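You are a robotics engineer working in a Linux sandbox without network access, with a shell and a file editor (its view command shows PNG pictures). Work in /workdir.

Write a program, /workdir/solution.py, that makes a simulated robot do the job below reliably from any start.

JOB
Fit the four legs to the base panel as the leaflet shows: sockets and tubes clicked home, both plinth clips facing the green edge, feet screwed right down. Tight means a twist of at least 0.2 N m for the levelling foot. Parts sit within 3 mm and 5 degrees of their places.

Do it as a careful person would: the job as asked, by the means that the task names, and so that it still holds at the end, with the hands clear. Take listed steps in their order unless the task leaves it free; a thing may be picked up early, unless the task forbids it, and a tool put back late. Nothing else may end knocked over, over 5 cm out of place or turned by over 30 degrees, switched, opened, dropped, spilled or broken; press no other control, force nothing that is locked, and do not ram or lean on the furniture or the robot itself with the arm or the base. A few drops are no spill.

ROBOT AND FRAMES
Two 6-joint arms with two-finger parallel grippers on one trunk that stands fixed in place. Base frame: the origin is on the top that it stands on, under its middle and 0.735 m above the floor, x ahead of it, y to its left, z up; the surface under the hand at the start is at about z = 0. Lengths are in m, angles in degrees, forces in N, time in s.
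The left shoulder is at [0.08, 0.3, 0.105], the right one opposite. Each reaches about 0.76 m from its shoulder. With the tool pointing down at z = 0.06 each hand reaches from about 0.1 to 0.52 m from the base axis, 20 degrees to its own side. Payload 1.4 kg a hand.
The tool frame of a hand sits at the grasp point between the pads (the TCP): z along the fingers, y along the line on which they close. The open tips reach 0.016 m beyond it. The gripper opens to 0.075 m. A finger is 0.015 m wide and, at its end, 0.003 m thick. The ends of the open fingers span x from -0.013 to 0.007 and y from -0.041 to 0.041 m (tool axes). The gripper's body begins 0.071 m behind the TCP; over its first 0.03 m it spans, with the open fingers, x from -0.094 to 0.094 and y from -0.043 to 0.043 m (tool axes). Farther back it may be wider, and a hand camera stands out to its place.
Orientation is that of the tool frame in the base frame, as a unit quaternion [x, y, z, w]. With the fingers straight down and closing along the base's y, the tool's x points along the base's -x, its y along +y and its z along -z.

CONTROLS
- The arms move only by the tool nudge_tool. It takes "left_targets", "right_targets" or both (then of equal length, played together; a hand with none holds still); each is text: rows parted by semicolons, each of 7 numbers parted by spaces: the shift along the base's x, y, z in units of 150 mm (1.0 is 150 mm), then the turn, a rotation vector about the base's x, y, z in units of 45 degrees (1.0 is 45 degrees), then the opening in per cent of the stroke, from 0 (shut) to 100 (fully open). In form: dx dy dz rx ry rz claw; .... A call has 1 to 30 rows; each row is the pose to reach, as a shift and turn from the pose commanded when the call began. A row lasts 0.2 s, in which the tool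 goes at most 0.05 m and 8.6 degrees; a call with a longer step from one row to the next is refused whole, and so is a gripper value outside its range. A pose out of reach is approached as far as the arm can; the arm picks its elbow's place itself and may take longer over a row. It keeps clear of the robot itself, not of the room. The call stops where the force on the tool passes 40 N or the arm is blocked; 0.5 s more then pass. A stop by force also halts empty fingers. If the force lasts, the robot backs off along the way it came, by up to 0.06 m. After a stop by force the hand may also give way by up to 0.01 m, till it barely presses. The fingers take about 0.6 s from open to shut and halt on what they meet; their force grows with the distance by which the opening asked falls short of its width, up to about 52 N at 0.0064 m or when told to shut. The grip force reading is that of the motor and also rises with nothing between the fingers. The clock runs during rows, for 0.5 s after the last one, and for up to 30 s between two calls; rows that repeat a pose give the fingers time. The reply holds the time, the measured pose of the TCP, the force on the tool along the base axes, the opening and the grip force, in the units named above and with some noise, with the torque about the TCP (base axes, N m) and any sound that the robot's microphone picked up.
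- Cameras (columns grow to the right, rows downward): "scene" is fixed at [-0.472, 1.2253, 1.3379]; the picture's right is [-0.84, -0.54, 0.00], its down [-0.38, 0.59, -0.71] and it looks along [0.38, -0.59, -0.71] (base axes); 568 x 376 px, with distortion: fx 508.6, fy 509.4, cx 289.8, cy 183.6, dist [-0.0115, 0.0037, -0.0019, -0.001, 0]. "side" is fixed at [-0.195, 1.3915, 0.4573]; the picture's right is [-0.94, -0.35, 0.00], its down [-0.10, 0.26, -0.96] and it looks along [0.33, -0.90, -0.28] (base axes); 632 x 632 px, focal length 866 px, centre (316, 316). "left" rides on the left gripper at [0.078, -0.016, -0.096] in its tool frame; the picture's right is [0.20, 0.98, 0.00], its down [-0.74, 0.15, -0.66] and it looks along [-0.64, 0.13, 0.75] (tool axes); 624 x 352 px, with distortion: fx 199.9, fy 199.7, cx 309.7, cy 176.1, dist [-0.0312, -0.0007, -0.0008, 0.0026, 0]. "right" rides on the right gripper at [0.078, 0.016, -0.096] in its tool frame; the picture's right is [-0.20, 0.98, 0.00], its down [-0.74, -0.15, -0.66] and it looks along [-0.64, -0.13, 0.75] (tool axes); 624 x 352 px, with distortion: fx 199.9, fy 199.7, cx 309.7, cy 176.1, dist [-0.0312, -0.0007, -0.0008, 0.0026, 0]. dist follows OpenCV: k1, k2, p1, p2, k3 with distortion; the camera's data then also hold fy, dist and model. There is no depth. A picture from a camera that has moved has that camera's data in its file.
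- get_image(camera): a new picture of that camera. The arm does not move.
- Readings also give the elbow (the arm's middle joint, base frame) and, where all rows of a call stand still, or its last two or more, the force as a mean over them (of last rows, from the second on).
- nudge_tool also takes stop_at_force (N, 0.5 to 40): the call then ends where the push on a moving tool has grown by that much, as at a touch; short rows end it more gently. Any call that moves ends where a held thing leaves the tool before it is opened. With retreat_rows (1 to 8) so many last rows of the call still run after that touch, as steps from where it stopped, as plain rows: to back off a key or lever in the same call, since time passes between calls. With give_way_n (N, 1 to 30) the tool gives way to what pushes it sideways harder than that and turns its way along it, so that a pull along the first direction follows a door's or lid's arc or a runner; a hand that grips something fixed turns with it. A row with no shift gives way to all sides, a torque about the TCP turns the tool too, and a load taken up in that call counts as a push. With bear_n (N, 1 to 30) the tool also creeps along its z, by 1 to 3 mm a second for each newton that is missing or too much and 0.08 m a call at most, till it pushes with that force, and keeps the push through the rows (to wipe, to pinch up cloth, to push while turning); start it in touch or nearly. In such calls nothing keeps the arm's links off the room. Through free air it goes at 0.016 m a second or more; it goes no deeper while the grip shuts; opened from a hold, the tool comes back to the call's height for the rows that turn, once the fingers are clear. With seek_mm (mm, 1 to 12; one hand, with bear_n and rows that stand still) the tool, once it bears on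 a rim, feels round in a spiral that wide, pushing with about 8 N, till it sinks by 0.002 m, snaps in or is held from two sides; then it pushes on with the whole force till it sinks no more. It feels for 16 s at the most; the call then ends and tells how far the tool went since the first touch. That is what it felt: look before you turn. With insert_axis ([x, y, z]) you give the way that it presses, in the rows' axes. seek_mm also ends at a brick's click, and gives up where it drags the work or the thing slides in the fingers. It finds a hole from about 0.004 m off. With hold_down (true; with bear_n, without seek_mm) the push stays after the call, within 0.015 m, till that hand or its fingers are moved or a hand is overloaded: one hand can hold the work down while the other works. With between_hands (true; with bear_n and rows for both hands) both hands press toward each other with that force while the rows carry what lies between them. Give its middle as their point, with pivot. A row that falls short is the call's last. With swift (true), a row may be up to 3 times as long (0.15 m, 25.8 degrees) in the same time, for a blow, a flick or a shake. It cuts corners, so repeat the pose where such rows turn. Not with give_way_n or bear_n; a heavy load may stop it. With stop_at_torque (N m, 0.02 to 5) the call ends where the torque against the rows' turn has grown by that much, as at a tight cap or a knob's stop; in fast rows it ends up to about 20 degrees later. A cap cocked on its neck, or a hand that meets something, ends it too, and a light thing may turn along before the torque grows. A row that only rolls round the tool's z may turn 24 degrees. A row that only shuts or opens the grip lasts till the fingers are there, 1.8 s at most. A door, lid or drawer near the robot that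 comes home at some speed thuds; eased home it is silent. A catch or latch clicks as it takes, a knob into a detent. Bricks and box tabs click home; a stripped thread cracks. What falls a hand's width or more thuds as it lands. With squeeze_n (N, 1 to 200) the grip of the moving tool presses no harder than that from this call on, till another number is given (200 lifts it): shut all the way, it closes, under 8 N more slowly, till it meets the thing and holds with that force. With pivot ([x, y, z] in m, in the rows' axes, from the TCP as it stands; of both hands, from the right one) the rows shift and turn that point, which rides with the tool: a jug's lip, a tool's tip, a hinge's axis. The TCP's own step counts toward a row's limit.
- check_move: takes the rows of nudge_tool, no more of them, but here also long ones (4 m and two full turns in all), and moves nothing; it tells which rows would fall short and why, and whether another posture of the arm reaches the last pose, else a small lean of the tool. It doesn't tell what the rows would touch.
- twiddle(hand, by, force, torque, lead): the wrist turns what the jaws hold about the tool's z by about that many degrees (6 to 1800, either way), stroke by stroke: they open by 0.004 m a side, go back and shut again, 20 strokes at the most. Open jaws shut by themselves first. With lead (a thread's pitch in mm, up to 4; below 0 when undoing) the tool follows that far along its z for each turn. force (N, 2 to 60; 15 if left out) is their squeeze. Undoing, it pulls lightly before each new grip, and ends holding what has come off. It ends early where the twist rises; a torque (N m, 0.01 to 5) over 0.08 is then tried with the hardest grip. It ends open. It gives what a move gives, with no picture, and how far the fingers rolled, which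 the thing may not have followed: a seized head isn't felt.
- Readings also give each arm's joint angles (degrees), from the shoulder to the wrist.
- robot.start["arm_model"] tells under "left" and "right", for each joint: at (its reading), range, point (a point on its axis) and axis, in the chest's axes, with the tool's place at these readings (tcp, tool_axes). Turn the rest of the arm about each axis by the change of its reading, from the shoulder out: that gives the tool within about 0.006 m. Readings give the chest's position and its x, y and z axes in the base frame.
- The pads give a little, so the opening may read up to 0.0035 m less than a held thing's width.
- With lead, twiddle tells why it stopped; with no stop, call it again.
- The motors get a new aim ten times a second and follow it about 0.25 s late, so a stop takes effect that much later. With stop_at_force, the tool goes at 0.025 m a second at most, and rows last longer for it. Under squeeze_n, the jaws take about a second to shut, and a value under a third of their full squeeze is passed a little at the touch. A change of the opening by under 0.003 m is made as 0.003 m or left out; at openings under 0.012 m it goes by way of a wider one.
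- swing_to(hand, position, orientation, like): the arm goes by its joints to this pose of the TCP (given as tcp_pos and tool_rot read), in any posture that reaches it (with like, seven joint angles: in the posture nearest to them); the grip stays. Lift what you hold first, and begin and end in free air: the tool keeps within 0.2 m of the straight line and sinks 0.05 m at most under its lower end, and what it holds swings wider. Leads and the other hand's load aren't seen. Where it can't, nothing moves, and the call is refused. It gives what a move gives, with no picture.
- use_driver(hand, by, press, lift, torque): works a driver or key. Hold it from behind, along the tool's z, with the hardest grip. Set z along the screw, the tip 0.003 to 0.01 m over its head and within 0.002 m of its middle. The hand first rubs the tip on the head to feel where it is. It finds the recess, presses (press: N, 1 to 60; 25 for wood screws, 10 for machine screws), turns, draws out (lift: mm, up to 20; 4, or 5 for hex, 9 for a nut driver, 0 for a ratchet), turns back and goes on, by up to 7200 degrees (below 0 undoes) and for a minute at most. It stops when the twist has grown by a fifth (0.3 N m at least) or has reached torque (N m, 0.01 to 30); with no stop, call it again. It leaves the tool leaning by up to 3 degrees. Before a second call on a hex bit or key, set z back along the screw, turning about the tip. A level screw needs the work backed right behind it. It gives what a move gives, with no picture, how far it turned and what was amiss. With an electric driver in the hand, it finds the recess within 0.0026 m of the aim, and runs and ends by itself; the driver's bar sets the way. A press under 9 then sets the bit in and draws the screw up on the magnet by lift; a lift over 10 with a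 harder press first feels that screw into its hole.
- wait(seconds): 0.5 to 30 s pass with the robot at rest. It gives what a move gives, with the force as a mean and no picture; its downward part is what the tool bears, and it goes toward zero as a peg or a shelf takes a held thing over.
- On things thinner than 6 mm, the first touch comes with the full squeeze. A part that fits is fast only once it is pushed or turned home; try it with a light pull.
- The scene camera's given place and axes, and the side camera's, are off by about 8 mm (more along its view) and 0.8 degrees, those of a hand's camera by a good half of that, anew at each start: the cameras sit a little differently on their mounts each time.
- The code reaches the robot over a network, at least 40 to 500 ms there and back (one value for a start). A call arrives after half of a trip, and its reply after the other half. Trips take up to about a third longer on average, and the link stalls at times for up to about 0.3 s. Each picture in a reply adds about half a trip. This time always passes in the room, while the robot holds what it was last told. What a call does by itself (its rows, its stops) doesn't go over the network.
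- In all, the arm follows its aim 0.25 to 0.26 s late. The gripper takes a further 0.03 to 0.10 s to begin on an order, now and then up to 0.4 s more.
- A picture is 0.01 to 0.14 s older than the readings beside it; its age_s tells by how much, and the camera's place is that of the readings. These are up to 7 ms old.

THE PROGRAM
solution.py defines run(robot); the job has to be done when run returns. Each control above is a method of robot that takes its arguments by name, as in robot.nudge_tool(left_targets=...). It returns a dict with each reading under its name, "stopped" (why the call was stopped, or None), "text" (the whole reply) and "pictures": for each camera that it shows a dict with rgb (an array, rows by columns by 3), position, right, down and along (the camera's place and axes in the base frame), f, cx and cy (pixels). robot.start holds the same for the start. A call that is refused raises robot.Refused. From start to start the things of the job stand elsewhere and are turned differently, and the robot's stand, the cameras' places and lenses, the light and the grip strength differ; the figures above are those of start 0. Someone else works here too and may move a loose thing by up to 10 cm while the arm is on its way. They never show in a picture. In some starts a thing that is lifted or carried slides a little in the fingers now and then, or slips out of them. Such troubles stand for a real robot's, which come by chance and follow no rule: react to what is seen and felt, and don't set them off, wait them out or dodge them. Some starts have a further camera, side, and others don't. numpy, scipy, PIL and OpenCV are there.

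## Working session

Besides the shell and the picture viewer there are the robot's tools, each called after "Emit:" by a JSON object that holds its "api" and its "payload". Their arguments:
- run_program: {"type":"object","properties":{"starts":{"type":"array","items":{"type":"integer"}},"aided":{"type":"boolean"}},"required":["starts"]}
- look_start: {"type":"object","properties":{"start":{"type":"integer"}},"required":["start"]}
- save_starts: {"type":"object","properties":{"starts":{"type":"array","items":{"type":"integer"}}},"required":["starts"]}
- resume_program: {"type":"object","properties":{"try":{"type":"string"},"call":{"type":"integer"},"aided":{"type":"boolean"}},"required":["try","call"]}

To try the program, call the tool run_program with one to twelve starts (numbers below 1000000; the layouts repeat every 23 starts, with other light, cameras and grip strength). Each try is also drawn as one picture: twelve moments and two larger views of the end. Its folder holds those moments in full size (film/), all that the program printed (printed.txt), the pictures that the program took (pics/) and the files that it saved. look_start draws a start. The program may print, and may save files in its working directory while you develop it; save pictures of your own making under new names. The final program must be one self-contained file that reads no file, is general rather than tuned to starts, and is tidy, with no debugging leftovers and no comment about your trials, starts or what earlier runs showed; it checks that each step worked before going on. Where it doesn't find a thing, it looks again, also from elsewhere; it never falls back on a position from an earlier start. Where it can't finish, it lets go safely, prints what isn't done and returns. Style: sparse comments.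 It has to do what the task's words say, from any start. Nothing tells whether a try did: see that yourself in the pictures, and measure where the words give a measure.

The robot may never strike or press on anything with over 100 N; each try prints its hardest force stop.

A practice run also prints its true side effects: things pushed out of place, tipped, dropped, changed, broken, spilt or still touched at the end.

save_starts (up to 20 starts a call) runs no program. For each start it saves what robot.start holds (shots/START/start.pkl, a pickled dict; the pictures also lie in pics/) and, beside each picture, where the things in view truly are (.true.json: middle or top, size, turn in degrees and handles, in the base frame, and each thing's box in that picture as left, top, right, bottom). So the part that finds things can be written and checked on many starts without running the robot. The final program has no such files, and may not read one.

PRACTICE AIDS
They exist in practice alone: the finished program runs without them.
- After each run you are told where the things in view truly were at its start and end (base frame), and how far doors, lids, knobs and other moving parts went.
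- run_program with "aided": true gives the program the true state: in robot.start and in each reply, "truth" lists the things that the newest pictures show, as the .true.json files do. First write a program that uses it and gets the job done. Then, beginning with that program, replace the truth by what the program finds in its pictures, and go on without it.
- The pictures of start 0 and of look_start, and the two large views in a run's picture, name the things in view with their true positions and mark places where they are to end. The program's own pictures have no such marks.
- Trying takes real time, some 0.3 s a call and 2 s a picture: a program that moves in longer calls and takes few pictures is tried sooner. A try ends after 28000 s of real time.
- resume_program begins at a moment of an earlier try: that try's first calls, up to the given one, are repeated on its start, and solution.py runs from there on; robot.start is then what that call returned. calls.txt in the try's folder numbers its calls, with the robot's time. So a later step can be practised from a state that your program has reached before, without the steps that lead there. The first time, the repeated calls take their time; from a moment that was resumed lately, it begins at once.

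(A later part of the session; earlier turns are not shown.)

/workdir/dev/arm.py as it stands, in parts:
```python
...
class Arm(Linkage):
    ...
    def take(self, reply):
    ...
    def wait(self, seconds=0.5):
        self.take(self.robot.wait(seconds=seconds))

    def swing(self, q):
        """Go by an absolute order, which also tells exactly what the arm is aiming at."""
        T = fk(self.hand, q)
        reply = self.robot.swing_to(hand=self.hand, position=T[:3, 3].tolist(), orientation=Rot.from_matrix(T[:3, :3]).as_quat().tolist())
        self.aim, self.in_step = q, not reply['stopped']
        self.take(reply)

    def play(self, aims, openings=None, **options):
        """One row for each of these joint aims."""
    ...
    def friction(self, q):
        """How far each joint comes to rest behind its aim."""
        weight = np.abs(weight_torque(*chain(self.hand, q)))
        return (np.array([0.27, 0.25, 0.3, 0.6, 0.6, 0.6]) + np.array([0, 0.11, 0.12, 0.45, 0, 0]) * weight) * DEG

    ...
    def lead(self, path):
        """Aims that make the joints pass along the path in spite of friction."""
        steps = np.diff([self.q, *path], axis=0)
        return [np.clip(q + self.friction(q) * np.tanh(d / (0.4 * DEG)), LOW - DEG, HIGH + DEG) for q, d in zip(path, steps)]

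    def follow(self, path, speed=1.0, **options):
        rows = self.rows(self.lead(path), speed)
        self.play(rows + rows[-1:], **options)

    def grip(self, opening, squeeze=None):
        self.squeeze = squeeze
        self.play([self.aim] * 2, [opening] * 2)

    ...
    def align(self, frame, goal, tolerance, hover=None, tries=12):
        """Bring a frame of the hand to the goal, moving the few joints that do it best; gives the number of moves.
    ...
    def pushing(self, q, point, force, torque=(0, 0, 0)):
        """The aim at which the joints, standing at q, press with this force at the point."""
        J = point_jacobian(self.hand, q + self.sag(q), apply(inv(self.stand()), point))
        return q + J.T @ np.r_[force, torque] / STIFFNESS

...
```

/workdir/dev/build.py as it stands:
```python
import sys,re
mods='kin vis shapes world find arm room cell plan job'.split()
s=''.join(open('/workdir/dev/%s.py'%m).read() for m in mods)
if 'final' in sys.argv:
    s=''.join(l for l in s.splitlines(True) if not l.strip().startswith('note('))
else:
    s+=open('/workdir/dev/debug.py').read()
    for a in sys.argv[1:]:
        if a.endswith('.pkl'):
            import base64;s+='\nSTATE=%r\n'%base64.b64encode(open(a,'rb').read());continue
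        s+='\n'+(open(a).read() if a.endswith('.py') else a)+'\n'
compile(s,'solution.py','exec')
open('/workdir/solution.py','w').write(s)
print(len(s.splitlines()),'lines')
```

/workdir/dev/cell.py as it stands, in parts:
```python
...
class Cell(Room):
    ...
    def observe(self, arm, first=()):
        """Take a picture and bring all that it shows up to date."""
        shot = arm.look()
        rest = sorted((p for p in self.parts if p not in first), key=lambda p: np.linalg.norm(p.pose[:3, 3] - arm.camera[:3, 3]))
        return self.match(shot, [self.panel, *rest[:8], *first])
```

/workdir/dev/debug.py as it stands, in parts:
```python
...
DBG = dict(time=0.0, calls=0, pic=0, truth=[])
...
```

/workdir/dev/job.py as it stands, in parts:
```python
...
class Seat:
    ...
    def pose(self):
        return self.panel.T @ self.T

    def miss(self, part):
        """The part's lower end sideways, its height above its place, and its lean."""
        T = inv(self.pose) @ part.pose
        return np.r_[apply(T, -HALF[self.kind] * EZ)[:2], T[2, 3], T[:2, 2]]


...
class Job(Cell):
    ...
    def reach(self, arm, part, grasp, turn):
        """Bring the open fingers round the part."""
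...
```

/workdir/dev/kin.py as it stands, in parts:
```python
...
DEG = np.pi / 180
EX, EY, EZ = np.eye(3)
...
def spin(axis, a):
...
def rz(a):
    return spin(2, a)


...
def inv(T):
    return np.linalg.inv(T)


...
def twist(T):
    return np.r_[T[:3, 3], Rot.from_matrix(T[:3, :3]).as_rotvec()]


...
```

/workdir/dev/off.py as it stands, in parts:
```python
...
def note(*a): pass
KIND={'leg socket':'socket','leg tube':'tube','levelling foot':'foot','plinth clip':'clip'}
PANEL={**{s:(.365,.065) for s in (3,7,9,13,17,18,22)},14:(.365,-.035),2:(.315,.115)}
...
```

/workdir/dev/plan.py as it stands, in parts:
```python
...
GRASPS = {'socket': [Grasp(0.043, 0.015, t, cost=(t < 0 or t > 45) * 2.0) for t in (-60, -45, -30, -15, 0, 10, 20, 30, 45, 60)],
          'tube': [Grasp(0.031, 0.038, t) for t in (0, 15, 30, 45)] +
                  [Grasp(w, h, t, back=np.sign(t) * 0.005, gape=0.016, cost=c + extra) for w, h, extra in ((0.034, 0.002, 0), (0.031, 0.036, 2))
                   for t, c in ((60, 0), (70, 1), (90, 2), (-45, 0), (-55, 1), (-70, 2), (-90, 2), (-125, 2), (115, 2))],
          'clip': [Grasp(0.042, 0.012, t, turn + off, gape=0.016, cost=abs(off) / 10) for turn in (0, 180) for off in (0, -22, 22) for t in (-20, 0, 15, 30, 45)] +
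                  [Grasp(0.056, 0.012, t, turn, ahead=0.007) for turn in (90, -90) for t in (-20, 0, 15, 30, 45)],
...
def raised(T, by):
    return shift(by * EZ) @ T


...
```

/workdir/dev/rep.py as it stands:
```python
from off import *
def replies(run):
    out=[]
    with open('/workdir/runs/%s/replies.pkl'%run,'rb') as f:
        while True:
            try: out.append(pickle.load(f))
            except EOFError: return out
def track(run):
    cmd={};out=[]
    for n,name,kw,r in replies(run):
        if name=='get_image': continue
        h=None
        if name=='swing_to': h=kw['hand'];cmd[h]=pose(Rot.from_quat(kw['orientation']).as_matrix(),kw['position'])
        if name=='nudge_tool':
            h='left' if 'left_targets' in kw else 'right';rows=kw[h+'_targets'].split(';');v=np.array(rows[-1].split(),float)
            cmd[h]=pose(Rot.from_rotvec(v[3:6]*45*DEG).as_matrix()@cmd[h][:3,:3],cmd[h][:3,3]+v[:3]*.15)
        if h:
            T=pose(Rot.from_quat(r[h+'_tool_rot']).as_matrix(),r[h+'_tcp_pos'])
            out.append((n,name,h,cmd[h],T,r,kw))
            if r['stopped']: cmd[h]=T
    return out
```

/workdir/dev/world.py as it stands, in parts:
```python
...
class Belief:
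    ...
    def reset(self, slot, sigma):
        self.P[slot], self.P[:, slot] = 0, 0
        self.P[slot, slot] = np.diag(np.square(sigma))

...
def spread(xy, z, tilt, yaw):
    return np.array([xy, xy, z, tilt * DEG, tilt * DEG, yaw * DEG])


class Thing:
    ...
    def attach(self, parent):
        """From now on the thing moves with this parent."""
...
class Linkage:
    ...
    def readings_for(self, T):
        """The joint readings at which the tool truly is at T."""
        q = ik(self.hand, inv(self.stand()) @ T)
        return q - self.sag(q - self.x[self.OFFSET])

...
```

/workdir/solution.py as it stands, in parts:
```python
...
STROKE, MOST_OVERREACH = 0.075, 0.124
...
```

```bash
cd /workdir/dev; tail -2 ../runs/016_start7/calls.txt; python3 - <<'E'
from rep import *
for n,name,kw,r in replies('016_start7'):
    if name=='get_image' and n in (568,683,690,700,789):
        print(n,[ (t['name'][:10],t['centre'],t['yaw']) for t in r['truth'] if abs(t['centre'][0]-.455)<.01 and abs(t['centre'][1]+.02)<.01])
        if n==789: print([t for t in r['truth'] if t['name']=='levelling foot'][-1], r.keys())
    if name=='nudge_tool' and len(kw.get('right_targets','').split(';'))>10 and n>570: print(n,r['right_torque'],r['right_force'],r['right_finger_gap'],r['right_grip_force'],r['right_joint angles'])
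E
```

```text
796 1336.8 s nudge_tool
797 1338.6 s nudge_tool
568 [('leg socket', [0.455, -0.02, 0.028], 175.0), ('leg tube', [0.455, -0.021, 0.077], -115.0), ('levelling ', [0.456, -0.021, 0.134], -15.0)]
575 [-0.05, 0.05, -0.02] [1.1, 0.8, 1.6] 0.075 0.0 [21.2, 35.9, 0.0, 48.3, 76.4, 45.5, -57.5]
584 [-0.06, 0.04, 0.08] [-0.5, -3.9, 0.0] 0.0566 12.1 [44.8, 32.2, 0.0, 65.5, 58.4, 134.1, 54.1]
586 [-0.03, -0.02, -0.05] [-3.3, -1.2, -1.6] 0.0747 0.0 [24.1, 33.1, 0.0, 64.5, 59.5, 46.6, -53.5]
593 [-0.05, 0.04, 0.07] [-1.1, -3.3, 0.1] 0.0565 12.4 [44.7, 32.0, 0.0, 66.3, 57.7, 133.9, 53.9]
595 [0.0, -0.03, -0.03] [-3.1, -1.0, -0.7] 0.075 0.0 [23.9, 33.1, 0.0, 64.8, 59.5, 46.4, -53.8]
600 [-0.04, 0.02, 0.07] [-1.0, -2.3, 0.7] 0.0564 12.0 [44.7, 31.9, 0.0, 66.5, 57.2, 134.0, 53.9]
602 [-0.01, -0.01, -0.02] [-3.5, -1.7, -0.5] 0.075 0.1 [24.0, 33.4, 0.0, 64.4, 59.5, 46.3, -53.9]
607 [0.01, 0.06, 0.1] [-0.8, -2.5, 0.2] 0.0568 12.1 [44.7, 32.1, 0.0, 66.5, 57.2, 133.9, 54.0]
609 [-0.02, -0.05, -0.06] [-3.4, -0.7, -1.2] 0.0748 0.0 [24.0, 33.4, 0.0, 64.6, 59.3, 46.3, -53.9]
618 [0.01, 0.02, 0.05] [-1.8, -2.6, -0.5] 0.057 12.8 [44.8, 32.0, 0.0, 66.7, 57.3, 133.8, 54.2]
620 [-0.04, -0.05, -0.02] [-2.0, -0.8, -2.1] 0.075 0.0 [23.8, 33.3, 0.0, 65.1, 59.0, 46.2, -53.9]
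626 [-0.03, 0.08, 0.05] [-1.2, -3.5, 0.1] 0.0571 11.7 [44.9, 31.6, 0.0, 67.0, 56.8, 134.0, 53.7]
628 [-0.03, 0.0, -0.04] [-3.4, -0.9, -1.6] 0.075 0.1 [24.1, 33.1, 0.0, 65.4, 58.6, 46.5, -53.7]
635 [0.09, 0.03, 0.12] [-1.0, -2.7, -1.7] 0.0571 12.3 [44.9, 32.1, 0.0, 67.2, 56.9, 133.4, 54.3]
637 [-0.04, -0.05, -0.02] [-3.9, -0.2, -1.3] 0.075 0.0 [23.9, 33.3, 0.0, 65.4, 58.6, 46.4, -53.7]
644 [0.01, 0.05, 0.11] [-1.3, -2.9, -0.4] 0.0569 11.2 [44.8, 31.9, 0.0, 67.6, 56.4, 133.8, 53.7]
646 [-0.02, -0.02, -0.05] [-2.2, 0.0, -0.8] 0.0749 0.1 [24.0, 33.0, 0.0, 66.0, 58.1, 46.5, -53.5]
651 [-0.03, 0.07, 0.09] [-2.3, -3.0, 1.1] 0.0564 10.9 [44.7, 31.7, 0.0, 68.1, 55.6, 133.9, 53.8]
653 [-0.03, -0.03, -0.02] [-4.4, -0.6, -1.5] 0.075 0.1 [24.0, 33.1, 0.0, 66.2, 58.1, 46.2, -53.9]
660 [0.02, 0.08, 0.09] [-1.5, -2.4, -0.6] 0.0566 12.2 [44.9, 31.8, 0.0, 68.2, 55.9, 133.6, 54.3]
662 [-0.01, -0.02, -0.01] [-3.8, -1.4, -1.8] 0.0746 0.0 [24.0, 32.9, 0.0, 66.7, 57.6, 46.2, -53.7]
668 [-0.01, 0.08, 0.08] [-1.3, -3.3, 1.3] 0.0568 12.6 [44.9, 31.6, 0.0, 67.9, 56.0, 134.3, 53.5]
670 [-0.03, -0.03, -0.03] [-3.4, -1.0, -2.0] 0.0748 0.1 [24.1, 33.0, 0.0, 66.6, 57.6, 46.4, -53.7]
678 [-0.03, 0.06, 0.09] [-0.7, -2.8, -0.3] 0.0571 12.3 [44.7, 31.8, 0.0, 68.7, 55.4, 133.7, 54.2]
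680 [-0.01, -0.01, -0.03] [-3.2, -1.4, -1.6] 0.075 0.0 [23.9, 32.9, 0.0, 67.2, 57.1, 46.4, -53.8]
683 [('leg socket', [0.455, -0.02, 0.028], 169.0), ('leg tube', [0.455, -0.021, 0.077], -121.0), ('levelling ', [0.455, -0.021, 0.122], 24.0)]
685 [0.0, 0.03, 0.23] [-2.3, -2.3, -0.1] 0.0571 12.0 [44.8, 31.7, 0.0, 68.8, 55.0, 133.9, 53.5]
687 [-0.03, -0.07, -0.05] [-3.3, -0.7, -0.8] 0.075 0.0 [23.9, 33.0, 0.0, 67.2, 57.2, 46.3, -53.9]
690 [('leg socket', [0.455, -0.02, 0.029], 92.0), ('leg tube', [0.455, -0.02, 0.077], 162.0), ('levelling ', [0.455, -0.02, 0.122], -86.0)]
695 [0.04, 0.03, 0.23] [-1.5, -3.7, -0.5] 0.0571 12.7 [44.9, 31.8, 0.0, 68.6, 55.4, 133.7, 53.4]
697 [-0.02, -0.05, -0.04] [-2.8, -0.2, -1.4] 0.075 0.1 [23.9, 32.9, 0.0, 67.2, 57.2, 46.3, -53.8]
700 [('leg socket', [0.455, -0.02, 0.028], -17.0), ('leg tube', [0.455, -0.021, 0.077], 53.0), ('levelling ', [0.455, -0.021, 0.122], 166.0)]
702 [-0.01, 0.04, 0.21] [-1.3, -2.6, -0.5] 0.0566 10.0 [44.8, 31.4, 0.0, 69.4, 54.5, 133.7, 53.4]
704 [-0.04, -0.04, -0.04] [-3.9, -1.3, -1.5] 0.0747 0.1 [24.0, 32.9, 0.0, 67.3, 57.2, 46.2, -53.9]
711 [0.03, -0.04, 0.21] [-1.4, -3.2, -2.0] 0.0566 12.0 [44.8, 31.9, 0.0, 68.7, 54.9, 133.5, 53.7]
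713 [-0.02, -0.05, -0.05] [-3.7, 0.4, -1.2] 0.0746 0.1 [24.0, 32.8, 0.0, 67.5, 57.0, 46.3, -53.7]
721 [-0.1, 0.02, 0.26] [-1.8, -2.8, 0.5] 0.0569 14.0 [44.8, 31.6, 0.0, 68.7, 55.6, 134.3, 52.8]
723 [-0.06, -0.05, -0.06] [-3.4, -0.9, -0.7] 0.0749 0.0 [24.0, 33.0, 0.0, 66.9, 57.3, 46.4, -53.7]
728 [0.01, -0.02, 0.18] [-0.9, -3.9, -0.2] 0.0569 12.3 [44.7, 31.8, 0.0, 68.7, 54.9, 133.8, 53.5]
730 [0.01, -0.02, -0.03] [-4.0, -0.8, -1.9] 0.0749 0.1 [23.9, 33.0, 0.0, 67.2, 57.3, 46.4, -54.0]
735 [0.02, -0.02, 0.18] [-2.1, -3.4, 0.0] 0.0571 12.6 [44.7, 31.8, 0.0, 69.0, 54.8, 133.7, 53.8]
737 [-0.03, -0.03, -0.03] [-3.8, 0.5, -0.7] 0.075 0.0 [23.9, 32.6, 0.0, 68.1, 56.4, 46.3, -53.8]
746 [0.03, 0.04, 0.2] [-1.4, -3.2, 0.2] 0.057 11.2 [44.8, 31.6, 0.0, 68.6, 55.4, 133.9, 53.4]
748 [-0.01, -0.01, -0.04] [-4.0, -0.7, -1.5] 0.075 0.1 [24.0, 33.4, 0.0, 66.4, 57.7, 46.3, -54.0]
757 [0.02, 0.0, 0.22] [-2.1, -3.5, 0.4] 0.0568 12.3 [44.8, 31.8, 0.0, 68.7, 55.3, 134.0, 53.4]
759 [-0.05, -0.03, -0.03] [-4.0, -0.5, -0.7] 0.0748 0.1 [23.9, 32.8, 0.0, 67.3, 57.0, 46.3, -53.5]
765 [0.0, 0.03, 0.2] [-1.3, -2.3, -0.3] 0.0564 11.8 [44.7, 31.6, 0.0, 68.9, 54.8, 134.2, 53.4]
767 [-0.03, -0.08, -0.03] [-3.6, 0.1, -0.8] 0.075 0.0 [24.0, 32.9, 0.0, 67.5, 57.0, 46.3, -53.9]
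775 [-0.02, -0.02, 0.21] [-1.6, -3.2, 0.5] 0.0565 12.0 [44.8, 32.0, 0.0, 68.6, 55.5, 133.9, 53.4]
777 [-0.03, -0.05, -0.04] [-4.2, -1.6, -0.9] 0.075 0.1 [24.0, 33.0, 0.0, 67.1, 57.0, 46.4, -53.6]
784 [0.02, -0.04, 0.21] [-1.1, -2.3, -1.5] 0.0571 12.8 [44.7, 31.8, 0.0, 68.7, 54.8, 133.7, 53.5]
786 [-0.04, -0.05, -0.04] [-3.1, -0.7, -1.2] 0.075 0.1 [24.0, 33.1, 0.0, 67.0, 57.1, 46.4, -53.6]
789 [('leg socket', [0.455, -0.02, 0.029], -24.0), ('leg tube', [0.455, -0.02, 0.077], 46.0), ('levelling ', [0.456, -0.02, 0.122], 157.0)]
{'name': 'levelling foot', 'centre': [0.456, -0.02, 0.122], 'size': [0.058, 0.058, 0.042], 'yaw': 157.0, 'tilt': 1, 'foot_top_z': [0.101, 0.144]} dict_keys(['stopped', 'text', 'taken', 'truth', 'pictures'])
```

View /workdir/runs/016_start7/film.png

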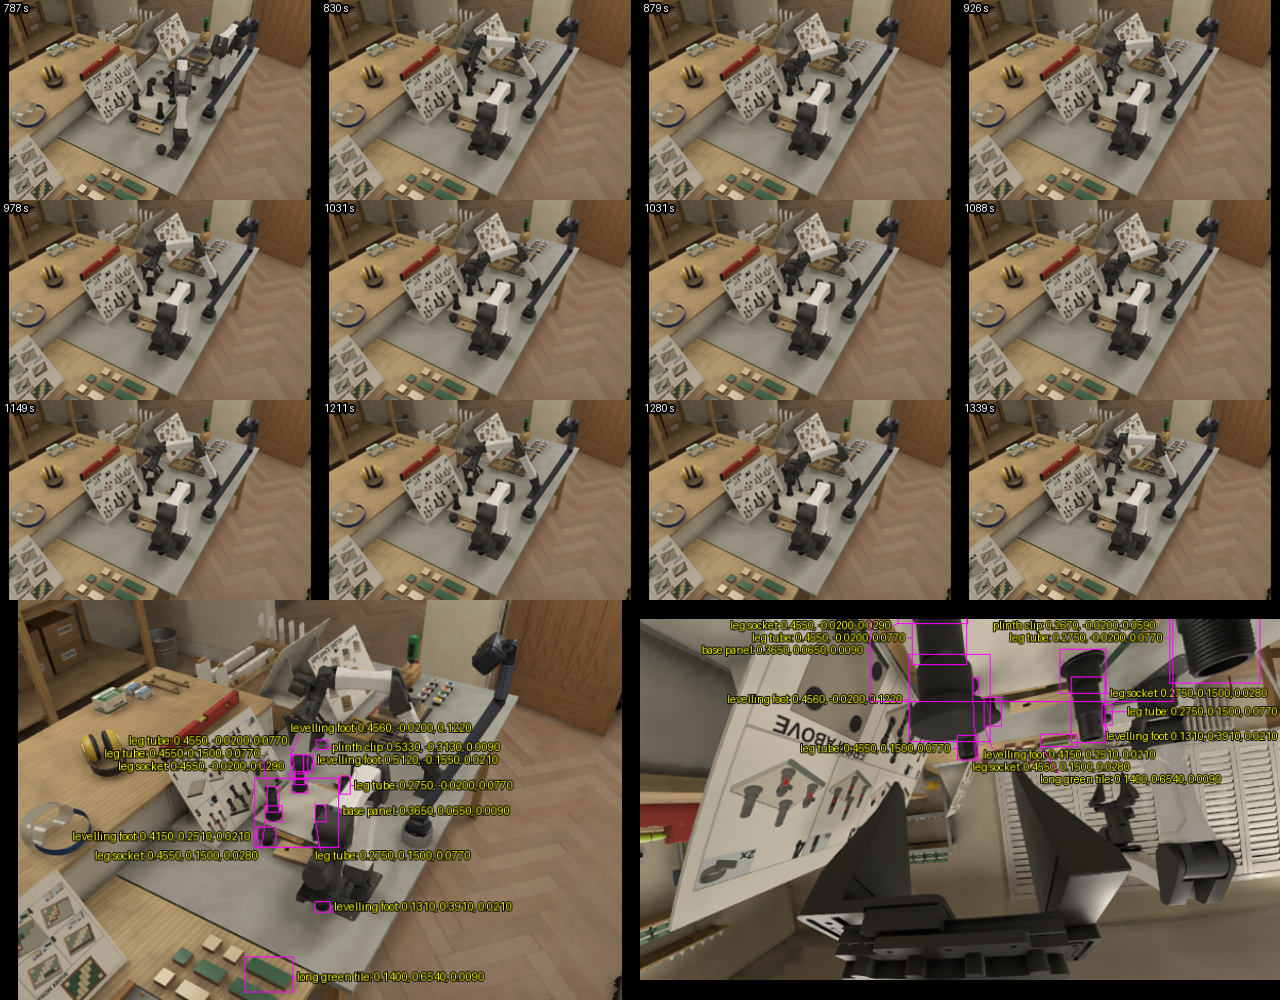

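```bash
cd /workdir/dev; cat > /workdir/tmp/spin.py <<'E'
def yaws(arm, seat):
    arm.robot.get_image(camera=arm.hand)
    p = seat.pose[:2, 3]
    d = {t['name'][-4:]: t for t in DBG['truth'] if np.linalg.norm(np.array(t['centre'][:2]) - p) < 0.02}
    return {k: (t['yaw'], t['centre'][2]) for k, t in d.items()}, (d['foot']['yaw'] - d['tube']['yaw']) % 360 if 'foot' in d and 'tube' in d else None

def work(self):
    for arm in self.arms:
        arm.take(arm.robot.start); arm.in_step = False; arm.aim = arm.q; arm.opening = arm.width
    seat = [s for s in self.seats if s.kind == 'foot'][0]
    seat.below = [s.part for s in self.seats if s.hole == seat.hole and s.done]
    part = min((p for p in self.parts if p.kind == 'foot'), key=lambda p: np.linalg.norm(p.T[:2, 3] - [0.427, -0.209]))
    part.attach(self.panel); part.T = raised(seat.T, -0.001); part.below = seat.below; seat.part = part
    self.belief.reset(part.slot, spread(0.001, 0.001, 1, 1))
    arm = self.arms[1]; grasp = GRASPS['foot'][-1]
    start, length = 270 * DEG, 110 * DEG
    self.reach(arm, part, grasp, pose(rz(start)))
    def path(a, b):
        angles = np.linspace(a, b, 2 + int(abs(b - a) / (8 * DEG)))[1:]
        return arm.readings_for(raised(seat.pose @ pose(rz(start - angles)), seat.miss(part)[2]) @ grasp.T)
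    for squeeze, press, speed in ((0, 0, 0.9), (25, 0, 0.9), (25, 0, 0.2), (52, 6, 0.9), (52, 12, 0.9), (52, 20, 0.9)):
        if squeeze: arm.grip(0.0, squeeze)
        for a in range(4):
            Q = arm.lead(path(a * 25 * DEG, (a + 1) * 25 * DEG))
            if press:
                Q0 = path(a * 25 * DEG, (a + 1) * 25 * DEG)
                Q = [q + arm.friction(q) * np.tanh((Q0[-1] - Q0[0]) / (1.2 * DEG)) for q in Q0]
                Q = [arm.pushing(q, part.pose[:3, 3], -press * EZ) for q in Q]
            rows = arm.rows(Q, speed)
            arm.play(rows)
            t0 = arm.torque
            arm.wait(1.0)
            t1 = np.array(arm.reply.get('right_mean torque', arm.torque)); arm.wait(1.0)
            note('spin', squeeze, press, speed, t0, t1, arm.torque, arm.force, (arm.aim - arm.q) / DEG, yaws(arm, seat))
        arm.follow(path(99 * DEG, 100 * DEG)[-1:], 0.3)
        arm.grip(STROKE)
        arm.follow(path(100 * DEG, 0))
        self.observe(arm, [part])
        arm.align(np.eye(4), raised(seat.pose @ pose(rz(start)), seat.miss(part)[2]) @ grasp.T, np.r_[0.002, 0.002, 0.0015, 3 * DEG, 3 * DEG, 5 * DEG])
Job.work = work
E
python3 build.py /workdir/tmp/spin.py ../runs/013_start7/state0534.pkl
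```

```text
1821 lines
```

Emit:
{"api": "resume_program", "payload": {"try": "016_start7", "call": 797, "aided": true}}

```text
start 7: the program ran to its end; ended at 1534 s after 131 calls; force stops 0; side effects: lg foot4 is still touched; picture: runs/017_start7/film.png
truly, at the start (base frame, m): plinth clip middle [0.444, 0.449, 0.009], turned -167.0 degrees; plinth clip middle [0.533, -0.313, 0.009], turned 99.0 degrees; leg socket middle [0.24, 0.253, 0.028], turned -83.0 degrees; leg tube middle [0.213, 0.376, 0.054], turned -62.0 degrees; levelling foot middle [0.415, 0.251, 0.021], turned -91.0 degrees; leg socket middle [0.183, -0.137, 0.022], turned -102.0 degrees; leg tube middle [0.284, -0.341, 0.017], turned 143.0 degrees; levelling foot middle [0.512, -0.155, 0.021], turned -135.0 degrees; leg socket middle [0.331, 0.264, 0.028], turned -83.0 degrees; leg tube middle [0.331, 0.461, 0.017], turned 150.0 degrees; levelling foot middle [0.131, 0.391, 0.021], turned 49.0 degrees; leg socket middle [0.334, -0.145, 0.028], turned -84.0 degrees; leg tube middle [0.26, -0.244, 0.017], turned -15.0 degrees; levelling foot middle [0.422, -0.207, 0.021], turned -84.0 degrees; socket block middle [0.285, 0.258, 0.009], turned -83.0 degrees; socket block middle [0.289, -0.149, 0.009], turned -84.0 degrees
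truly, at the end (base frame, m): plinth clip middle [0.267, -0.018, 0.059], turned -105.0 degrees; plinth clip middle [0.533, -0.313, 0.009], turned 99.0 degrees; leg socket middle [0.275, 0.15, 0.028], turned -98.0 degrees; leg tube middle [0.275, 0.15, 0.077], turned -135.0 degrees; levelling foot middle [0.415, 0.251, 0.021], turned -91.0 degrees; leg socket middle [0.454, -0.021, 0.028], turned -74.0 degrees; leg tube middle [0.274, -0.02, 0.077], turned -61.0 degrees; levelling foot middle [0.512, -0.155, 0.021], turned -135.0 degrees; leg socket middle [0.455, 0.149, 0.028], turned -90.0 degrees; leg tube middle [0.455, 0.149, 0.077], turned -156.0 degrees; levelling foot middle [0.131, 0.391, 0.021], turned 49.0 degrees; leg socket middle [0.274, -0.02, 0.028], turned -64.0 degrees; leg tube middle [0.454, -0.021, 0.077], turned -4.0 degrees; levelling foot middle [0.454, -0.022, 0.122], turned 96.0 degrees; base panel middle [0.365, 0.065, 0.009], turned -90.0 degrees; socket block middle [0.288, -0.148, 0.009], turned -84.0 degrees
Not done: the right arm: stopped in row 7 (right hand): the arm was blocked; the commanded pose is now the measured one
```

```bash
cd /workdir/runs; grep "spin\|said\|TROUBLE\|crash\|Error" 017_start7/notes.txt | cut -c1-260
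```

```text
1355 #548 spin 0 0 0.9 [-0.02 0.07 0.02] [-0.02 0.02 0.04] [-0.02 0.03 0.04] [2.9 0.8 0.6] [0.4 -1.6 1.0 -1.2 0.9 0.8] ({'cket': (-24.0, 0.029), 'tube': (46.0, 0.077), 'foot': (157.0, 0.122)}, 111.0)
1360 #552 spin 0 0 0.9 [0.01 0.05 0.03] [0.02 0.02 0.04] [-0.02 0.04 0.01] [2.4 0.8 0.5] [0.3 -1.3 0.6 -0.8 0.4 0.4] ({'cket': (-24.0, 0.029), 'tube': (46.0, 0.077), 'foot': (157.0, 0.122)}, 111.0)
1366 #556 spin 0 0 0.9 [0.06 0.0 0.04] [0.04 -0.02 0.04] [0.03 -0.05 0.02] [-1.7 -2.0 -0.9] [0.3 1.1 -1.3 1.1 1.0 0.7] ({'cket': (-24.0, 0.029), 'tube': (46.0, 0.077), 'foot': (157.0, 0.122)}, 111.0)
1371 #560 spin 0 0 0.9 [0.05 0.02 0.06] [0.03 0.0 0.01] [0.04 -0.01 0.05] [-1.6 -2.5 -1.2] [0.3 1.1 -1.1 0.8 0.7 0.5] ({'cket': (-24.0, 0.029), 'tube': (46.0, 0.077), 'foot': (157.0, 0.122)}, 111.0)
1388 #572 spin 25 0 0.9 [-0.08 0.07 0.19] [-0.11 0.07 0.19] [-0.04 0.05 0.15] [2.2 0.3 1.7] [0.5 -0.8 0.5 -0.8 1.3 0.9] ({'cket': (-48.0, 0.029), 'tube': (21.0, 0.077), 'foot': (132.0, 0.122)}, 111.0)
1394 #576 spin 25 0 0.9 [-0.12 0.06 0.16] [-0.1 0.05 0.19] [-0.07 0.04 0.12] [1.9 0.2 1.4] [0.2 -0.6 0.6 -0.9 1.0 1.3] ({'cket': (-73.0, 0.028), 'tube': (-3.0, 0.077), 'foot': (108.0, 0.122)}, 111.0)
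1399 #580 spin 25 0 0.9 [0.0 -0.01 0.17] [0.01 0.0 0.22] [0.0 0.02 0.15] [-2.1 -2.1 -0.1] [0.2 1.4 -1.3 1.3 1.1 1.6] ({'cket': (-98.0, 0.028), 'tube': (-28.0, 0.077), 'foot': (83.0, 0.122)}, 111.0)
1404 #584 spin 25 0 0.9 [-0.01 0.02 0.15] [0.01 0.0 0.21] [-0.01 -0.03 0.16] [-1.6 -2.6 0.0] [0.3 1.3 -0.8 0.8 1.0 1.2] ({'cket': (-123.0, 0.029), 'tube': (-53.0, 0.077), 'foot': (58.0, 0.122)}, 111.0)
1426 #597 spin 25 0 0.2 [-0.05 0.04 0.21] [-0.08 0.03 0.21] [-0.03 -0.02 0.13] [2.8 0.7 0.7] [0.4 -1.2 0.4 -0.6 1.0 1.0] ({'cket': (-148.0, 0.028), 'tube': (-78.0, 0.077), 'foot': (33.0, 0.122)}, 111.0)
1434 #601 spin 25 0 0.2 [-0.05 0.01 0.17] [-0.03 -0.01 0.19] [-0.02 0.04 0.18] [2.6 1.1 0.5] [0.4 -1.1 0.5 -0.8 1.3 1.4] ({'cket': (-172.0, 0.028), 'tube': (-102.0, 0.077), 'foot': (9.0, 0.122)}, 111.0)
1442 #605 spin 25 0 0.2 [0.01 -0.1 0.22] [0.03 -0.06 0.2] [0.03 -0.12 0.17] [-1.2 -1.8 -1.9] [0.3 0.8 -1.1 0.9 1.2 1.1] ({'cket': (163.0, 0.028), 'tube': (-127.0, 0.077), 'foot': (-16.0, 0.122)}, 111.0)
1450 #609 spin 25 0 0.2 [0.01 -0.08 0.23] [0.03 -0.08 0.2] [0.01 -0.07 0.13] [-1.0 -2.4 -2.0] [0.4 0.9 -1.1 0.9 1.4 1.0] ({'cket': (138.0, 0.028), 'tube': (-152.0, 0.077), 'foot': (-41.0, 0.122)}, 111.0)
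1466 #620 spin 52 6 0.9 [-0.03 -0.07 0.2] [-0.03 -0.06 0.2] [0.0 -0.01 0.14] [2.1 0.7 5.8] [0.3 0.8 2.2 3.8 2.6 1.1] ({'cket': (124.0, 0.029), 'tube': (-166.0, 0.077), 'foot': (-66.0, 0.122)}, 100.0)
1472 #624 spin 52 6 0.9 [0.01 -0.02 0.26] [0.01 0.01 0.22] [-0.01 -0.06 0.17] [2.3 0.9 6.2] [0.3 1.1 1.8 5.2 1.3 1.1] ({'cket': (100.0, 0.028), 'tube': (169.0, 0.077), 'foot': (-90.0, 0.122)}, 101.0)
1477 #628 spin 52 6 0.9 [0.06 -0.06 0.2] [0.02 -0.06 0.15] [0.0 -0.05 0.14] [-0.8 -1.5 4.5] [0.3 2.7 0.7 5.8 0.4 1.4] ({'cket': (75.0, 0.028), 'tube': (145.0, 0.077), 'foot': (-115.0, 0.122)}, 100.0)
1482 #632 spin 52 6 0.9 [0.05 -0.01 0.17] [0.01 0.0 0.21] [0.0 -0.03 0.15] [-0.8 -2.2 4.9] [0.2 3.0 0.5 4.4 -1.4 1.1] ({'cket': (49.0, 0.028), 'tube': (119.0, 0.077), 'foot': (-141.0, 0.122)}, 100.0)
1500 #643 spin 52 12 0.9 [-0.01 -0.09 0.15] [0.03 -0.07 0.18] [0.06 -0.08 0.14] [1.7 0.4 11.3] [0.3 3.0 3.5 8.4 3.7 1.1] ({'cket': (25.0, 0.028), 'tube': (94.0, 0.077), 'foot': (-165.0, 0.122)}, 101.0)
1506 #647 spin 52 12 0.9 [0.01 -0.03 0.22] [0.0 -0.04 0.23] [-0.04 -0.06 0.2] [1.8 0.4 11.3] [0.4 3.0 3.9 9.8 1.7 1.7] ({'cket': (0.0, 0.028), 'tube': (70.0, 0.077), 'foot': (170.0, 0.122)}, 100.0)
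1511 #651 spin 52 12 0.9 [0.04 -0.1 0.26] [0.03 -0.08 0.21] [0.02 -0.06 0.22] [-1.3 -1.4 11.2] [0.2 4.7 2.6 10.0 -1.0 1.4] ({'cket': (-25.0, 0.028), 'tube': (45.0, 0.077), 'foot': (145.0, 0.122)}, 100.0)
1516 #655 spin 52 12 0.9 [0.02 -0.04 0.19] [-0.01 0.03 0.16] [0.04 0.01 0.14] [-0.8 -1.7 11.6] [0.3 4.8 2.3 7.1 -3.7 1.3] ({'cket': (-51.0, 0.028), 'tube': (19.0, 0.077), 'foot': (119.0, 0.122)}, 100.0)
1534 #665 said ['stopped in row 7 (right hand): the arm was blocked; the commanded pose is now the measured one']
```

```bash
cd /workdir/dev; python3 - <<'E'
s=open('/workdir/tmp/spin.py').read()
s=s[:s.index('    for squeeze, press, speed in')]+'''    def go(a, b, speed=0.9, push=(0, 0, 0), **options):
        Q0 = path(a * DEG, b * DEG)
        dq = Q0[-1] - path((b - np.sign(b - a) * 8) * DEG, (b - np.sign(b - a) * 7.9) * DEG)[-1]
        Q = [arm.pushing(q + arm.friction(q) * np.tanh(dq / (0.4 * DEG)), part.pose[:3, 3], np.array(push, float)) for q in Q0]
        try:
            arm.play(arm.rows(Q, speed), **options)
        except Stopped as e:
            note('spin stopped', e)
    def read(*tag):
        t = [arm.torque]
        arm.wait(0.5); t.append(arm.torque)
        note('spin', *tag, np.array(t)[:, 2], arm.force, twist(inv(seat.pose @ pose(rz(start))) @ arm.pose @ inv(grasp.T))[5] / DEG, yaws(arm, seat))
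    def again(at):
        go(at - 1, at, 0.3)
        arm.grip(STROKE)
        arm.follow(path(at * DEG, 0))
        self.observe(arm, [part])
        arm.align(np.eye(4), raised(seat.pose @ pose(rz(start)), seat.miss(part)[2]) @ grasp.T, np.r_[0.002, 0.002, 0.0015, 3 * DEG, 3 * DEG, 5 * DEG])
    go(0, 70); arm.grip(0.0, 25)
    for a in range(70, 0, -10):
        go(a, a - 10); read('undo', a - 10)
    for a in range(0, 96, 6):
        go(a, a + 6); read('do', a + 6)
    again(96)
    for limit in (0.1, 0.15, 0.2):
        arm.grip(0.0, 25)
        go(0, 60, 0.5, stop_at_torque=limit); read('limit', limit)
        if not arm.in_step:
            arm.grip(STROKE); arm.swing(arm.q)
        again(60)
    arm.grip(0.0, 52)
    go(0, 30); read('hard grip')
    go(30, 100, 2.9, swift=True); read('swift')
    again(100)
    for push in ((3, 0, 0), (6, 0, 0)):
        arm.grip(0.0, 52)
        for a in (0, 30, 60):
            go(a, a + 30, 0.6, push); read('side', push)
        again(90)
Job.work = work
'''
open('/workdir/tmp/spin2.py','w').write(s)
E
python3 build.py /workdir/tmp/spin2.py ../runs/013_start7/state0534.pkl
```

```text
1841 lines
```

Emit:
{"api": "resume_program", "payload": {"try": "016_start7", "call": 797, "aided": true}}

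```text
start 7: the program ran to its end; ended at 1557 s after 173 calls; force stops 0; side effects: none; picture: runs/018_start7/film.png
truly, at the start (base frame, m): plinth clip middle [0.444, 0.449, 0.009], turned -167.0 degrees; plinth clip middle [0.533, -0.313, 0.009], turned 99.0 degrees; leg socket middle [0.24, 0.253, 0.028], turned -83.0 degrees; leg tube middle [0.213, 0.376, 0.054], turned -62.0 degrees; levelling foot middle [0.415, 0.251, 0.021], turned -91.0 degrees; leg socket middle [0.183, -0.137, 0.022], turned -102.0 degrees; leg tube middle [0.284, -0.341, 0.017], turned 143.0 degrees; levelling foot middle [0.512, -0.155, 0.021], turned -135.0 degrees; leg socket middle [0.331, 0.264, 0.028], turned -83.0 degrees; leg tube middle [0.331, 0.461, 0.017], turned 150.0 degrees; levelling foot middle [0.131, 0.391, 0.021], turned 49.0 degrees; leg socket middle [0.334, -0.145, 0.028], turned -84.0 degrees; leg tube middle [0.26, -0.244, 0.017], turned -15.0 degrees; levelling foot middle [0.422, -0.207, 0.021], turned -84.0 degrees; socket block middle [0.285, 0.258, 0.009], turned -83.0 degrees; socket block middle [0.289, -0.149, 0.009], turned -84.0 degrees
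truly, at the end (base frame, m): plinth clip middle [0.267, -0.02, 0.059], turned -90.0 degrees; plinth clip middle [0.533, -0.313, 0.009], turned 99.0 degrees; leg socket middle [0.275, 0.15, 0.028], turned -98.0 degrees; leg tube middle [0.275, 0.15, 0.077], turned -135.0 degrees; levelling foot middle [0.415, 0.251, 0.021], turned -91.0 degrees; leg socket middle [0.455, -0.021, 0.029], turned -31.0 degrees; leg tube middle [0.275, -0.02, 0.077], turned -61.0 degrees; levelling foot middle [0.512, -0.155, 0.021], turned -135.0 degrees; leg socket middle [0.455, 0.149, 0.028], turned -90.0 degrees; leg tube middle [0.455, 0.149, 0.077], turned -156.0 degrees; levelling foot middle [0.131, 0.391, 0.021], turned 49.0 degrees; leg socket middle [0.275, -0.02, 0.028], turned -64.0 degrees; leg tube middle [0.457, -0.02, 0.078], turned 39.0 degrees; levelling foot middle [0.458, -0.02, 0.123], turned 150.0 degrees; base panel middle [0.365, 0.065, 0.009], turned -90.0 degrees; leg leaflet middle [0.628, 0.148, 0.133], turned -92.0 degrees
```

```bash
cd /workdir/runs; grep "spin\|said\|TROUBLE\|crash\|Error" $(ls -d 0*_start7 | tail -1)/notes.txt | cut -c1-230
```

```text
1357 #548 spin undo 60 [-0.21 -0.2] [2.9 2.4 -0.2] -60.97 ({'cket': (-15.0, 0.029), 'tube': (55.0, 0.077), 'foot': (166.0, 0.122)}, 111.0)
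1360 #551 spin undo 50 [-0.23 -0.18] [0.21 0.77 -0.42] -51.2 ({'cket': (-6.0, 0.029), 'tube': (65.0, 0.077), 'foot': (176.0, 0.122)}, 111.0)
1363 #554 spin undo 40 [-0.23 -0.2] [-1.8 -0.2 -0.1] -41.27 ({'cket': (4.0, 0.029), 'tube': (74.0, 0.077), 'foot': (-174.0, 0.122)}, 112.0)
1365 #557 spin undo 30 [-0.22 -0.2] [-2.0 -0.2 -0.3] -31.29 ({'cket': (14.0, 0.029), 'tube': (84.0, 0.077), 'foot': (-164.0, 0.123)}, 112.0)
1368 #560 spin undo 20 [-0.2 -0.23] [-2.2 -0.4 0.1] -21.38 ({'cket': (24.0, 0.029), 'tube': (94.0, 0.078), 'foot': (-155.0, 0.123)}, 111.0)
1371 #563 spin undo 10 [-0.24 -0.2] [-2.7 0.2 -0.2] -11.16 ({'cket': (34.0, 0.029), 'tube': (105.0, 0.078), 'foot': (-144.0, 0.123)}, 111.0)
1374 #566 spin undo 0 [-0.25 -0.21] [-2.8 -0.1 -0.1] -1.037 ({'cket': (45.0, 0.029), 'tube': (115.0, 0.078), 'foot': (-134.0, 0.123)}, 111.0)
1377 #569 spin do 6 [0.21 0.18] [3.9 0.5 -0.2] -5.962 ({'cket': (40.0, 0.029), 'tube': (110.0, 0.078), 'foot': (-139.0, 0.123)}, 111.0)
1379 #572 spin do 12 [0.21 0.16] [3.6 0.5 0.5] -11.81 ({'cket': (34.0, 0.029), 'tube': (104.0, 0.078), 'foot': (-145.0, 0.123)}, 111.0)
1382 #575 spin do 18 [0.2 0.2] [3.6 1.0 -0.1] -17.68 ({'cket': (28.0, 0.029), 'tube': (98.0, 0.078), 'foot': (-151.0, 0.123)}, 111.0)
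1384 #578 spin do 24 [0.21 0.2] [3.4 0.8 0.1] -23.41 ({'cket': (22.0, 0.029), 'tube': (92.0, 0.078), 'foot': (-157.0, 0.123)}, 111.0)
1387 #581 spin do 30 [0.18 0.21] [3.2 0.9 0.0] -29.38 ({'cket': (16.0, 0.029), 'tube': (86.0, 0.078), 'foot': (-163.0, 0.123)}, 111.0)
1390 #584 spin do 36 [0.22 0.2] [2.9 1.0 -0.0] -35.22 ({'cket': (11.0, 0.029), 'tube': (81.0, 0.078), 'foot': (-168.0, 0.123)}, 111.0)
1392 #587 spin do 42 [0.2 0.2] [3.2 1.3 -0.0] -41 ({'cket': (5.0, 0.029), 'tube': (75.0, 0.078), 'foot': (-174.0, 0.123)}, 111.0)
1395 #590 spin do 48 [0.2 0.19] [3.2 1.5 0.1] -47.12 ({'cket': (-1.0, 0.029), 'tube': (69.0, 0.078), 'foot': (180.0, 0.123)}, 111.0)
1397 #593 spin do 54 [0.23 0.21] [2.4 1.4 -0.0] -53.33 ({'cket': (-7.0, 0.029), 'tube': (63.0, 0.078), 'foot': (174.0, 0.123)}, 111.0)
1400 #596 spin do 60 [0.2 0.21] [1.0 0.7 -0.01] -58.9 ({'cket': (-13.0, 0.029), 'tube': (57.0, 0.078), 'foot': (168.0, 0.123)}, 111.0)
1403 #599 spin do 66 [0.2 0.15] [-1.0 -1.8 0.2] -64.98 ({'cket': (-19.0, 0.029), 'tube': (51.0, 0.078), 'foot': (162.0, 0.123)}, 111.0)
1405 #602 spin do 72 [0.23 0.23] [-1.2 -2.1 -0.1] -70.65 ({'cket': (-25.0, 0.029), 'tube': (45.0, 0.078), 'foot': (156.0, 0.123)}, 111.0)
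1408 #605 spin do 78 [0.22 0.18] [-0.6 -1.4 0.1] -76.89 ({'cket': (-31.0, 0.029), 'tube': (39.0, 0.078), 'foot': (150.0, 0.123)}, 111.0)
1410 #608 spin do 84 [0.2 0.21] [-1.3 -2.0 -1.5] -82.74 ({'cket': (-37.0, 0.029), 'tube': (33.0, 0.078), 'foot': (144.0, 0.123)}, 111.0)
1413 #611 spin do 90 [0.23 0.21] [-1.4 -2.2 -1.2] -88.76 ({'cket': (-43.0, 0.029), 'tube': (27.0, 0.078), 'foot': (138.0, 0.123)}, 111.0)
1416 #614 spin do 96 [0.18 0.22] [-1.1 -2.3 -1.2] -94.84 ({'cket': (-49.0, 0.029), 'tube': (21.0, 0.078), 'foot': (132.0, 0.123)}, 111.0)
1428 #622 said ['stopped in row 3 (right hand): the torque grew by the amount asked; the commanded pose is now the measured one']
1428 #622 spin stopped the right arm: stopped in row 3 (right hand): the torque grew by the amount asked; the commanded pose is now the measured one
1430 #624 spin limit 0.1 [-0.15 -0.15] [-2.8 -0.0 -1.6] -1.326 ({'cket': (-51.0, 0.029), 'tube': (20.0, 0.078), 'foot': (131.0, 0.123)}, 111.0)
1450 #635 said ['stopped in row 3 (right hand): the torque grew by the amount asked; the commanded pose is now the measured one']
1450 #635 spin stopped the right arm: stopped in row 3 (right hand): the torque grew by the amount asked; the commanded pose is now the measured one
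1452 #637 spin limit 0.15 [-0.22 -0.15] [-2.7 0.1 -0.1] -4.678 ({'cket': (-55.0, 0.029), 'tube': (15.0, 0.078), 'foot': (126.0, 0.123)}, 111.0)
1477 #650 spin limit 0.2 [0.22 0.22] [1.8 0.4 1.8] -58.87 ({'cket': (-114.0, 0.028), 'tube': (-44.0, 0.077), 'foot': (67.0, 0.122)}, 111.0)
1493 #662 spin hard grip [0.22 0.21] [2.5 0.8 1.0] -29.02 ({'cket': (-142.0, 0.028), 'tube': (-72.0, 0.077), 'foot': (39.0, 0.122)}, 111.0)
1497 #665 spin swift [0.19 0.21] [-1.1 -2.6 -1.4] -99.5 ({'cket': (147.0, 0.029), 'tube': (-143.0, 0.078), 'foot': (-32.0, 0.123)}, 111.0)
1513 #676 spin side (3, 0, 0) [0.2 0.18] [0.5 0.5 1.3] -29.66 ({'cket': (118.0, 0.029), 'tube': (-172.0, 0.077), 'foot': (-61.0, 0.122)}, 111.0)
1517 #679 spin side (3, 0, 0) [0.24 0.2] [-0.2 0.5 1.3] -59.43 ({'cket': (89.0, 0.028), 'tube': (158.0, 0.077), 'foot': (-91.0, 0.122)}, 111.0)
1521 #682 spin side (3, 0, 0) [0.2 0.18] [-3.0 -2.5 0.2] -89.08 ({'cket': (59.0, 0.028), 'tube': (129.0, 0.077), 'foot': (-120.0, 0.122)}, 111.0)
1538 #694 spin side (6, 0, 0) [0.28 0.22] [-1.2 0.5 1.7] -29.94 ({'cket': (30.0, 0.028), 'tube': (99.0, 0.077), 'foot': (-150.0, 0.122)}, 111.0)
1542 #697 spin side (6, 0, 0) [0.2 0.26] [-1.5 0.7 0.6] -59.9 ({'cket': (0.0, 0.029), 'tube': (70.0, 0.077), 'foot': (-180.0, 0.122)}, 110.0)
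1546 #700 spin side (6, 0, 0) [0.24 0.17] [-4.8 -2.8 -1.3] -89.73 ({'cket': (-30.0, 0.029), 'tube': (40.0, 0.077), 'foot': (151.0, 0.123)}, 111.0)
```

```bash
cd /workdir/dev; python3 - <<'E'
s=open('/workdir/tmp/spin2.py').read()
s=s[:s.index('    go(0, 70); arm.grip(0.0, 25)')]+'''    arm.grip(0.0, 52)
    go(0, 6); read('free')
    for f in (2, 4, 6):
        go(5.9, 6, 0.3, (0, 0, -f)); read('press', f)
    for a in range(6, 36, 4):
        go(a, a + 4, 0.3, (0, 0, -6)); read('turn', 6)
    for a in range(38, 68, 10):
        go(a, a + 10, 0.3, (0, 0, 3)); read('pull', 3)
    for a in range(68, 100, 4):
        go(a, a + 4, 0.3, (0, 0, -9)); read('turn', 9)
    again(100)
    arm.grip(0.0, 52)
    for a in range(0, 100, 20):
        go(a, a + 20, 0.3, (0, 0, -14)); read('turn', 14)
    again(100)
    arm.grip(0.0, 52)
    for push in ((0, 6, -4), (0, -6, -4), (-7, 0, -4), (0, 10, -4), (0, 0, -4)):
        a = (a + 20) % 100
        go(a, a + 20, 0.3, push); read('side', push)
    again(100)
Job.work = work
'''
s=s.replace("(t['yaw'], t['centre'][2])","(t['yaw'], t['tilt'], t['centre'] if k == 'foot' else t['centre'][2])")
open('/workdir/tmp/spin3.py','w').write(s)
E
python3 build.py /workdir/tmp/spin3.py ../runs/013_start7/state0534.pkl
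```

```text
1840 lines
```

Emit:
{"api": "resume_program", "payload": {"try": "016_start7", "call": 797, "aided": true}}

```text
start 7: the program ran to its end; ended at 1504 s after 134 calls; force stops 0; side effects: none; picture: runs/019_start7/film.png
truly, at the start (base frame, m): plinth clip middle [0.444, 0.449, 0.009], turned -167.0 degrees; plinth clip middle [0.533, -0.313, 0.009], turned 99.0 degrees; leg socket middle [0.24, 0.253, 0.028], turned -83.0 degrees; leg tube middle [0.213, 0.376, 0.054], turned -62.0 degrees; levelling foot middle [0.415, 0.251, 0.021], turned -91.0 degrees; leg socket middle [0.183, -0.137, 0.022], turned -102.0 degrees; leg tube middle [0.284, -0.341, 0.017], turned 143.0 degrees; levelling foot middle [0.512, -0.155, 0.021], turned -135.0 degrees; leg socket middle [0.331, 0.264, 0.028], turned -83.0 degrees; leg tube middle [0.331, 0.461, 0.017], turned 150.0 degrees; levelling foot middle [0.131, 0.391, 0.021], turned 49.0 degrees; leg socket middle [0.334, -0.145, 0.028], turned -84.0 degrees; leg tube middle [0.26, -0.244, 0.017], turned -15.0 degrees; levelling foot middle [0.422, -0.207, 0.021], turned -84.0 degrees; socket block middle [0.285, 0.258, 0.009], turned -83.0 degrees; socket block middle [0.289, -0.149, 0.009], turned -84.0 degrees
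truly, at the end (base frame, m): plinth clip middle [0.268, -0.018, 0.059], turned -101.0 degrees; plinth clip middle [0.533, -0.313, 0.009], turned 99.0 degrees; leg socket middle [0.275, 0.151, 0.028], turned -98.0 degrees; leg tube middle [0.275, 0.151, 0.077], turned -135.0 degrees; levelling foot middle [0.415, 0.251, 0.021], turned -91.0 degrees; leg socket middle [0.455, -0.02, 0.028], turned 50.0 degrees; leg tube middle [0.274, -0.019, 0.077], turned -61.0 degrees; levelling foot middle [0.512, -0.155, 0.021], turned -135.0 degrees; leg socket middle [0.455, 0.15, 0.028], turned -90.0 degrees; leg tube middle [0.455, 0.15, 0.077], turned -155.0 degrees; levelling foot middle [0.131, 0.391, 0.021], turned 49.0 degrees; leg socket middle [0.274, -0.019, 0.028], turned -64.0 degrees; leg tube middle [0.455, -0.02, 0.077], turned 120.0 degrees; levelling foot middle [0.455, -0.021, 0.122], turned -140.0 degrees; base panel middle [0.365, 0.066, 0.009], turned -90.0 degrees; leg leaflet middle [0.628, 0.148, 0.133], turned -92.0 degrees
```

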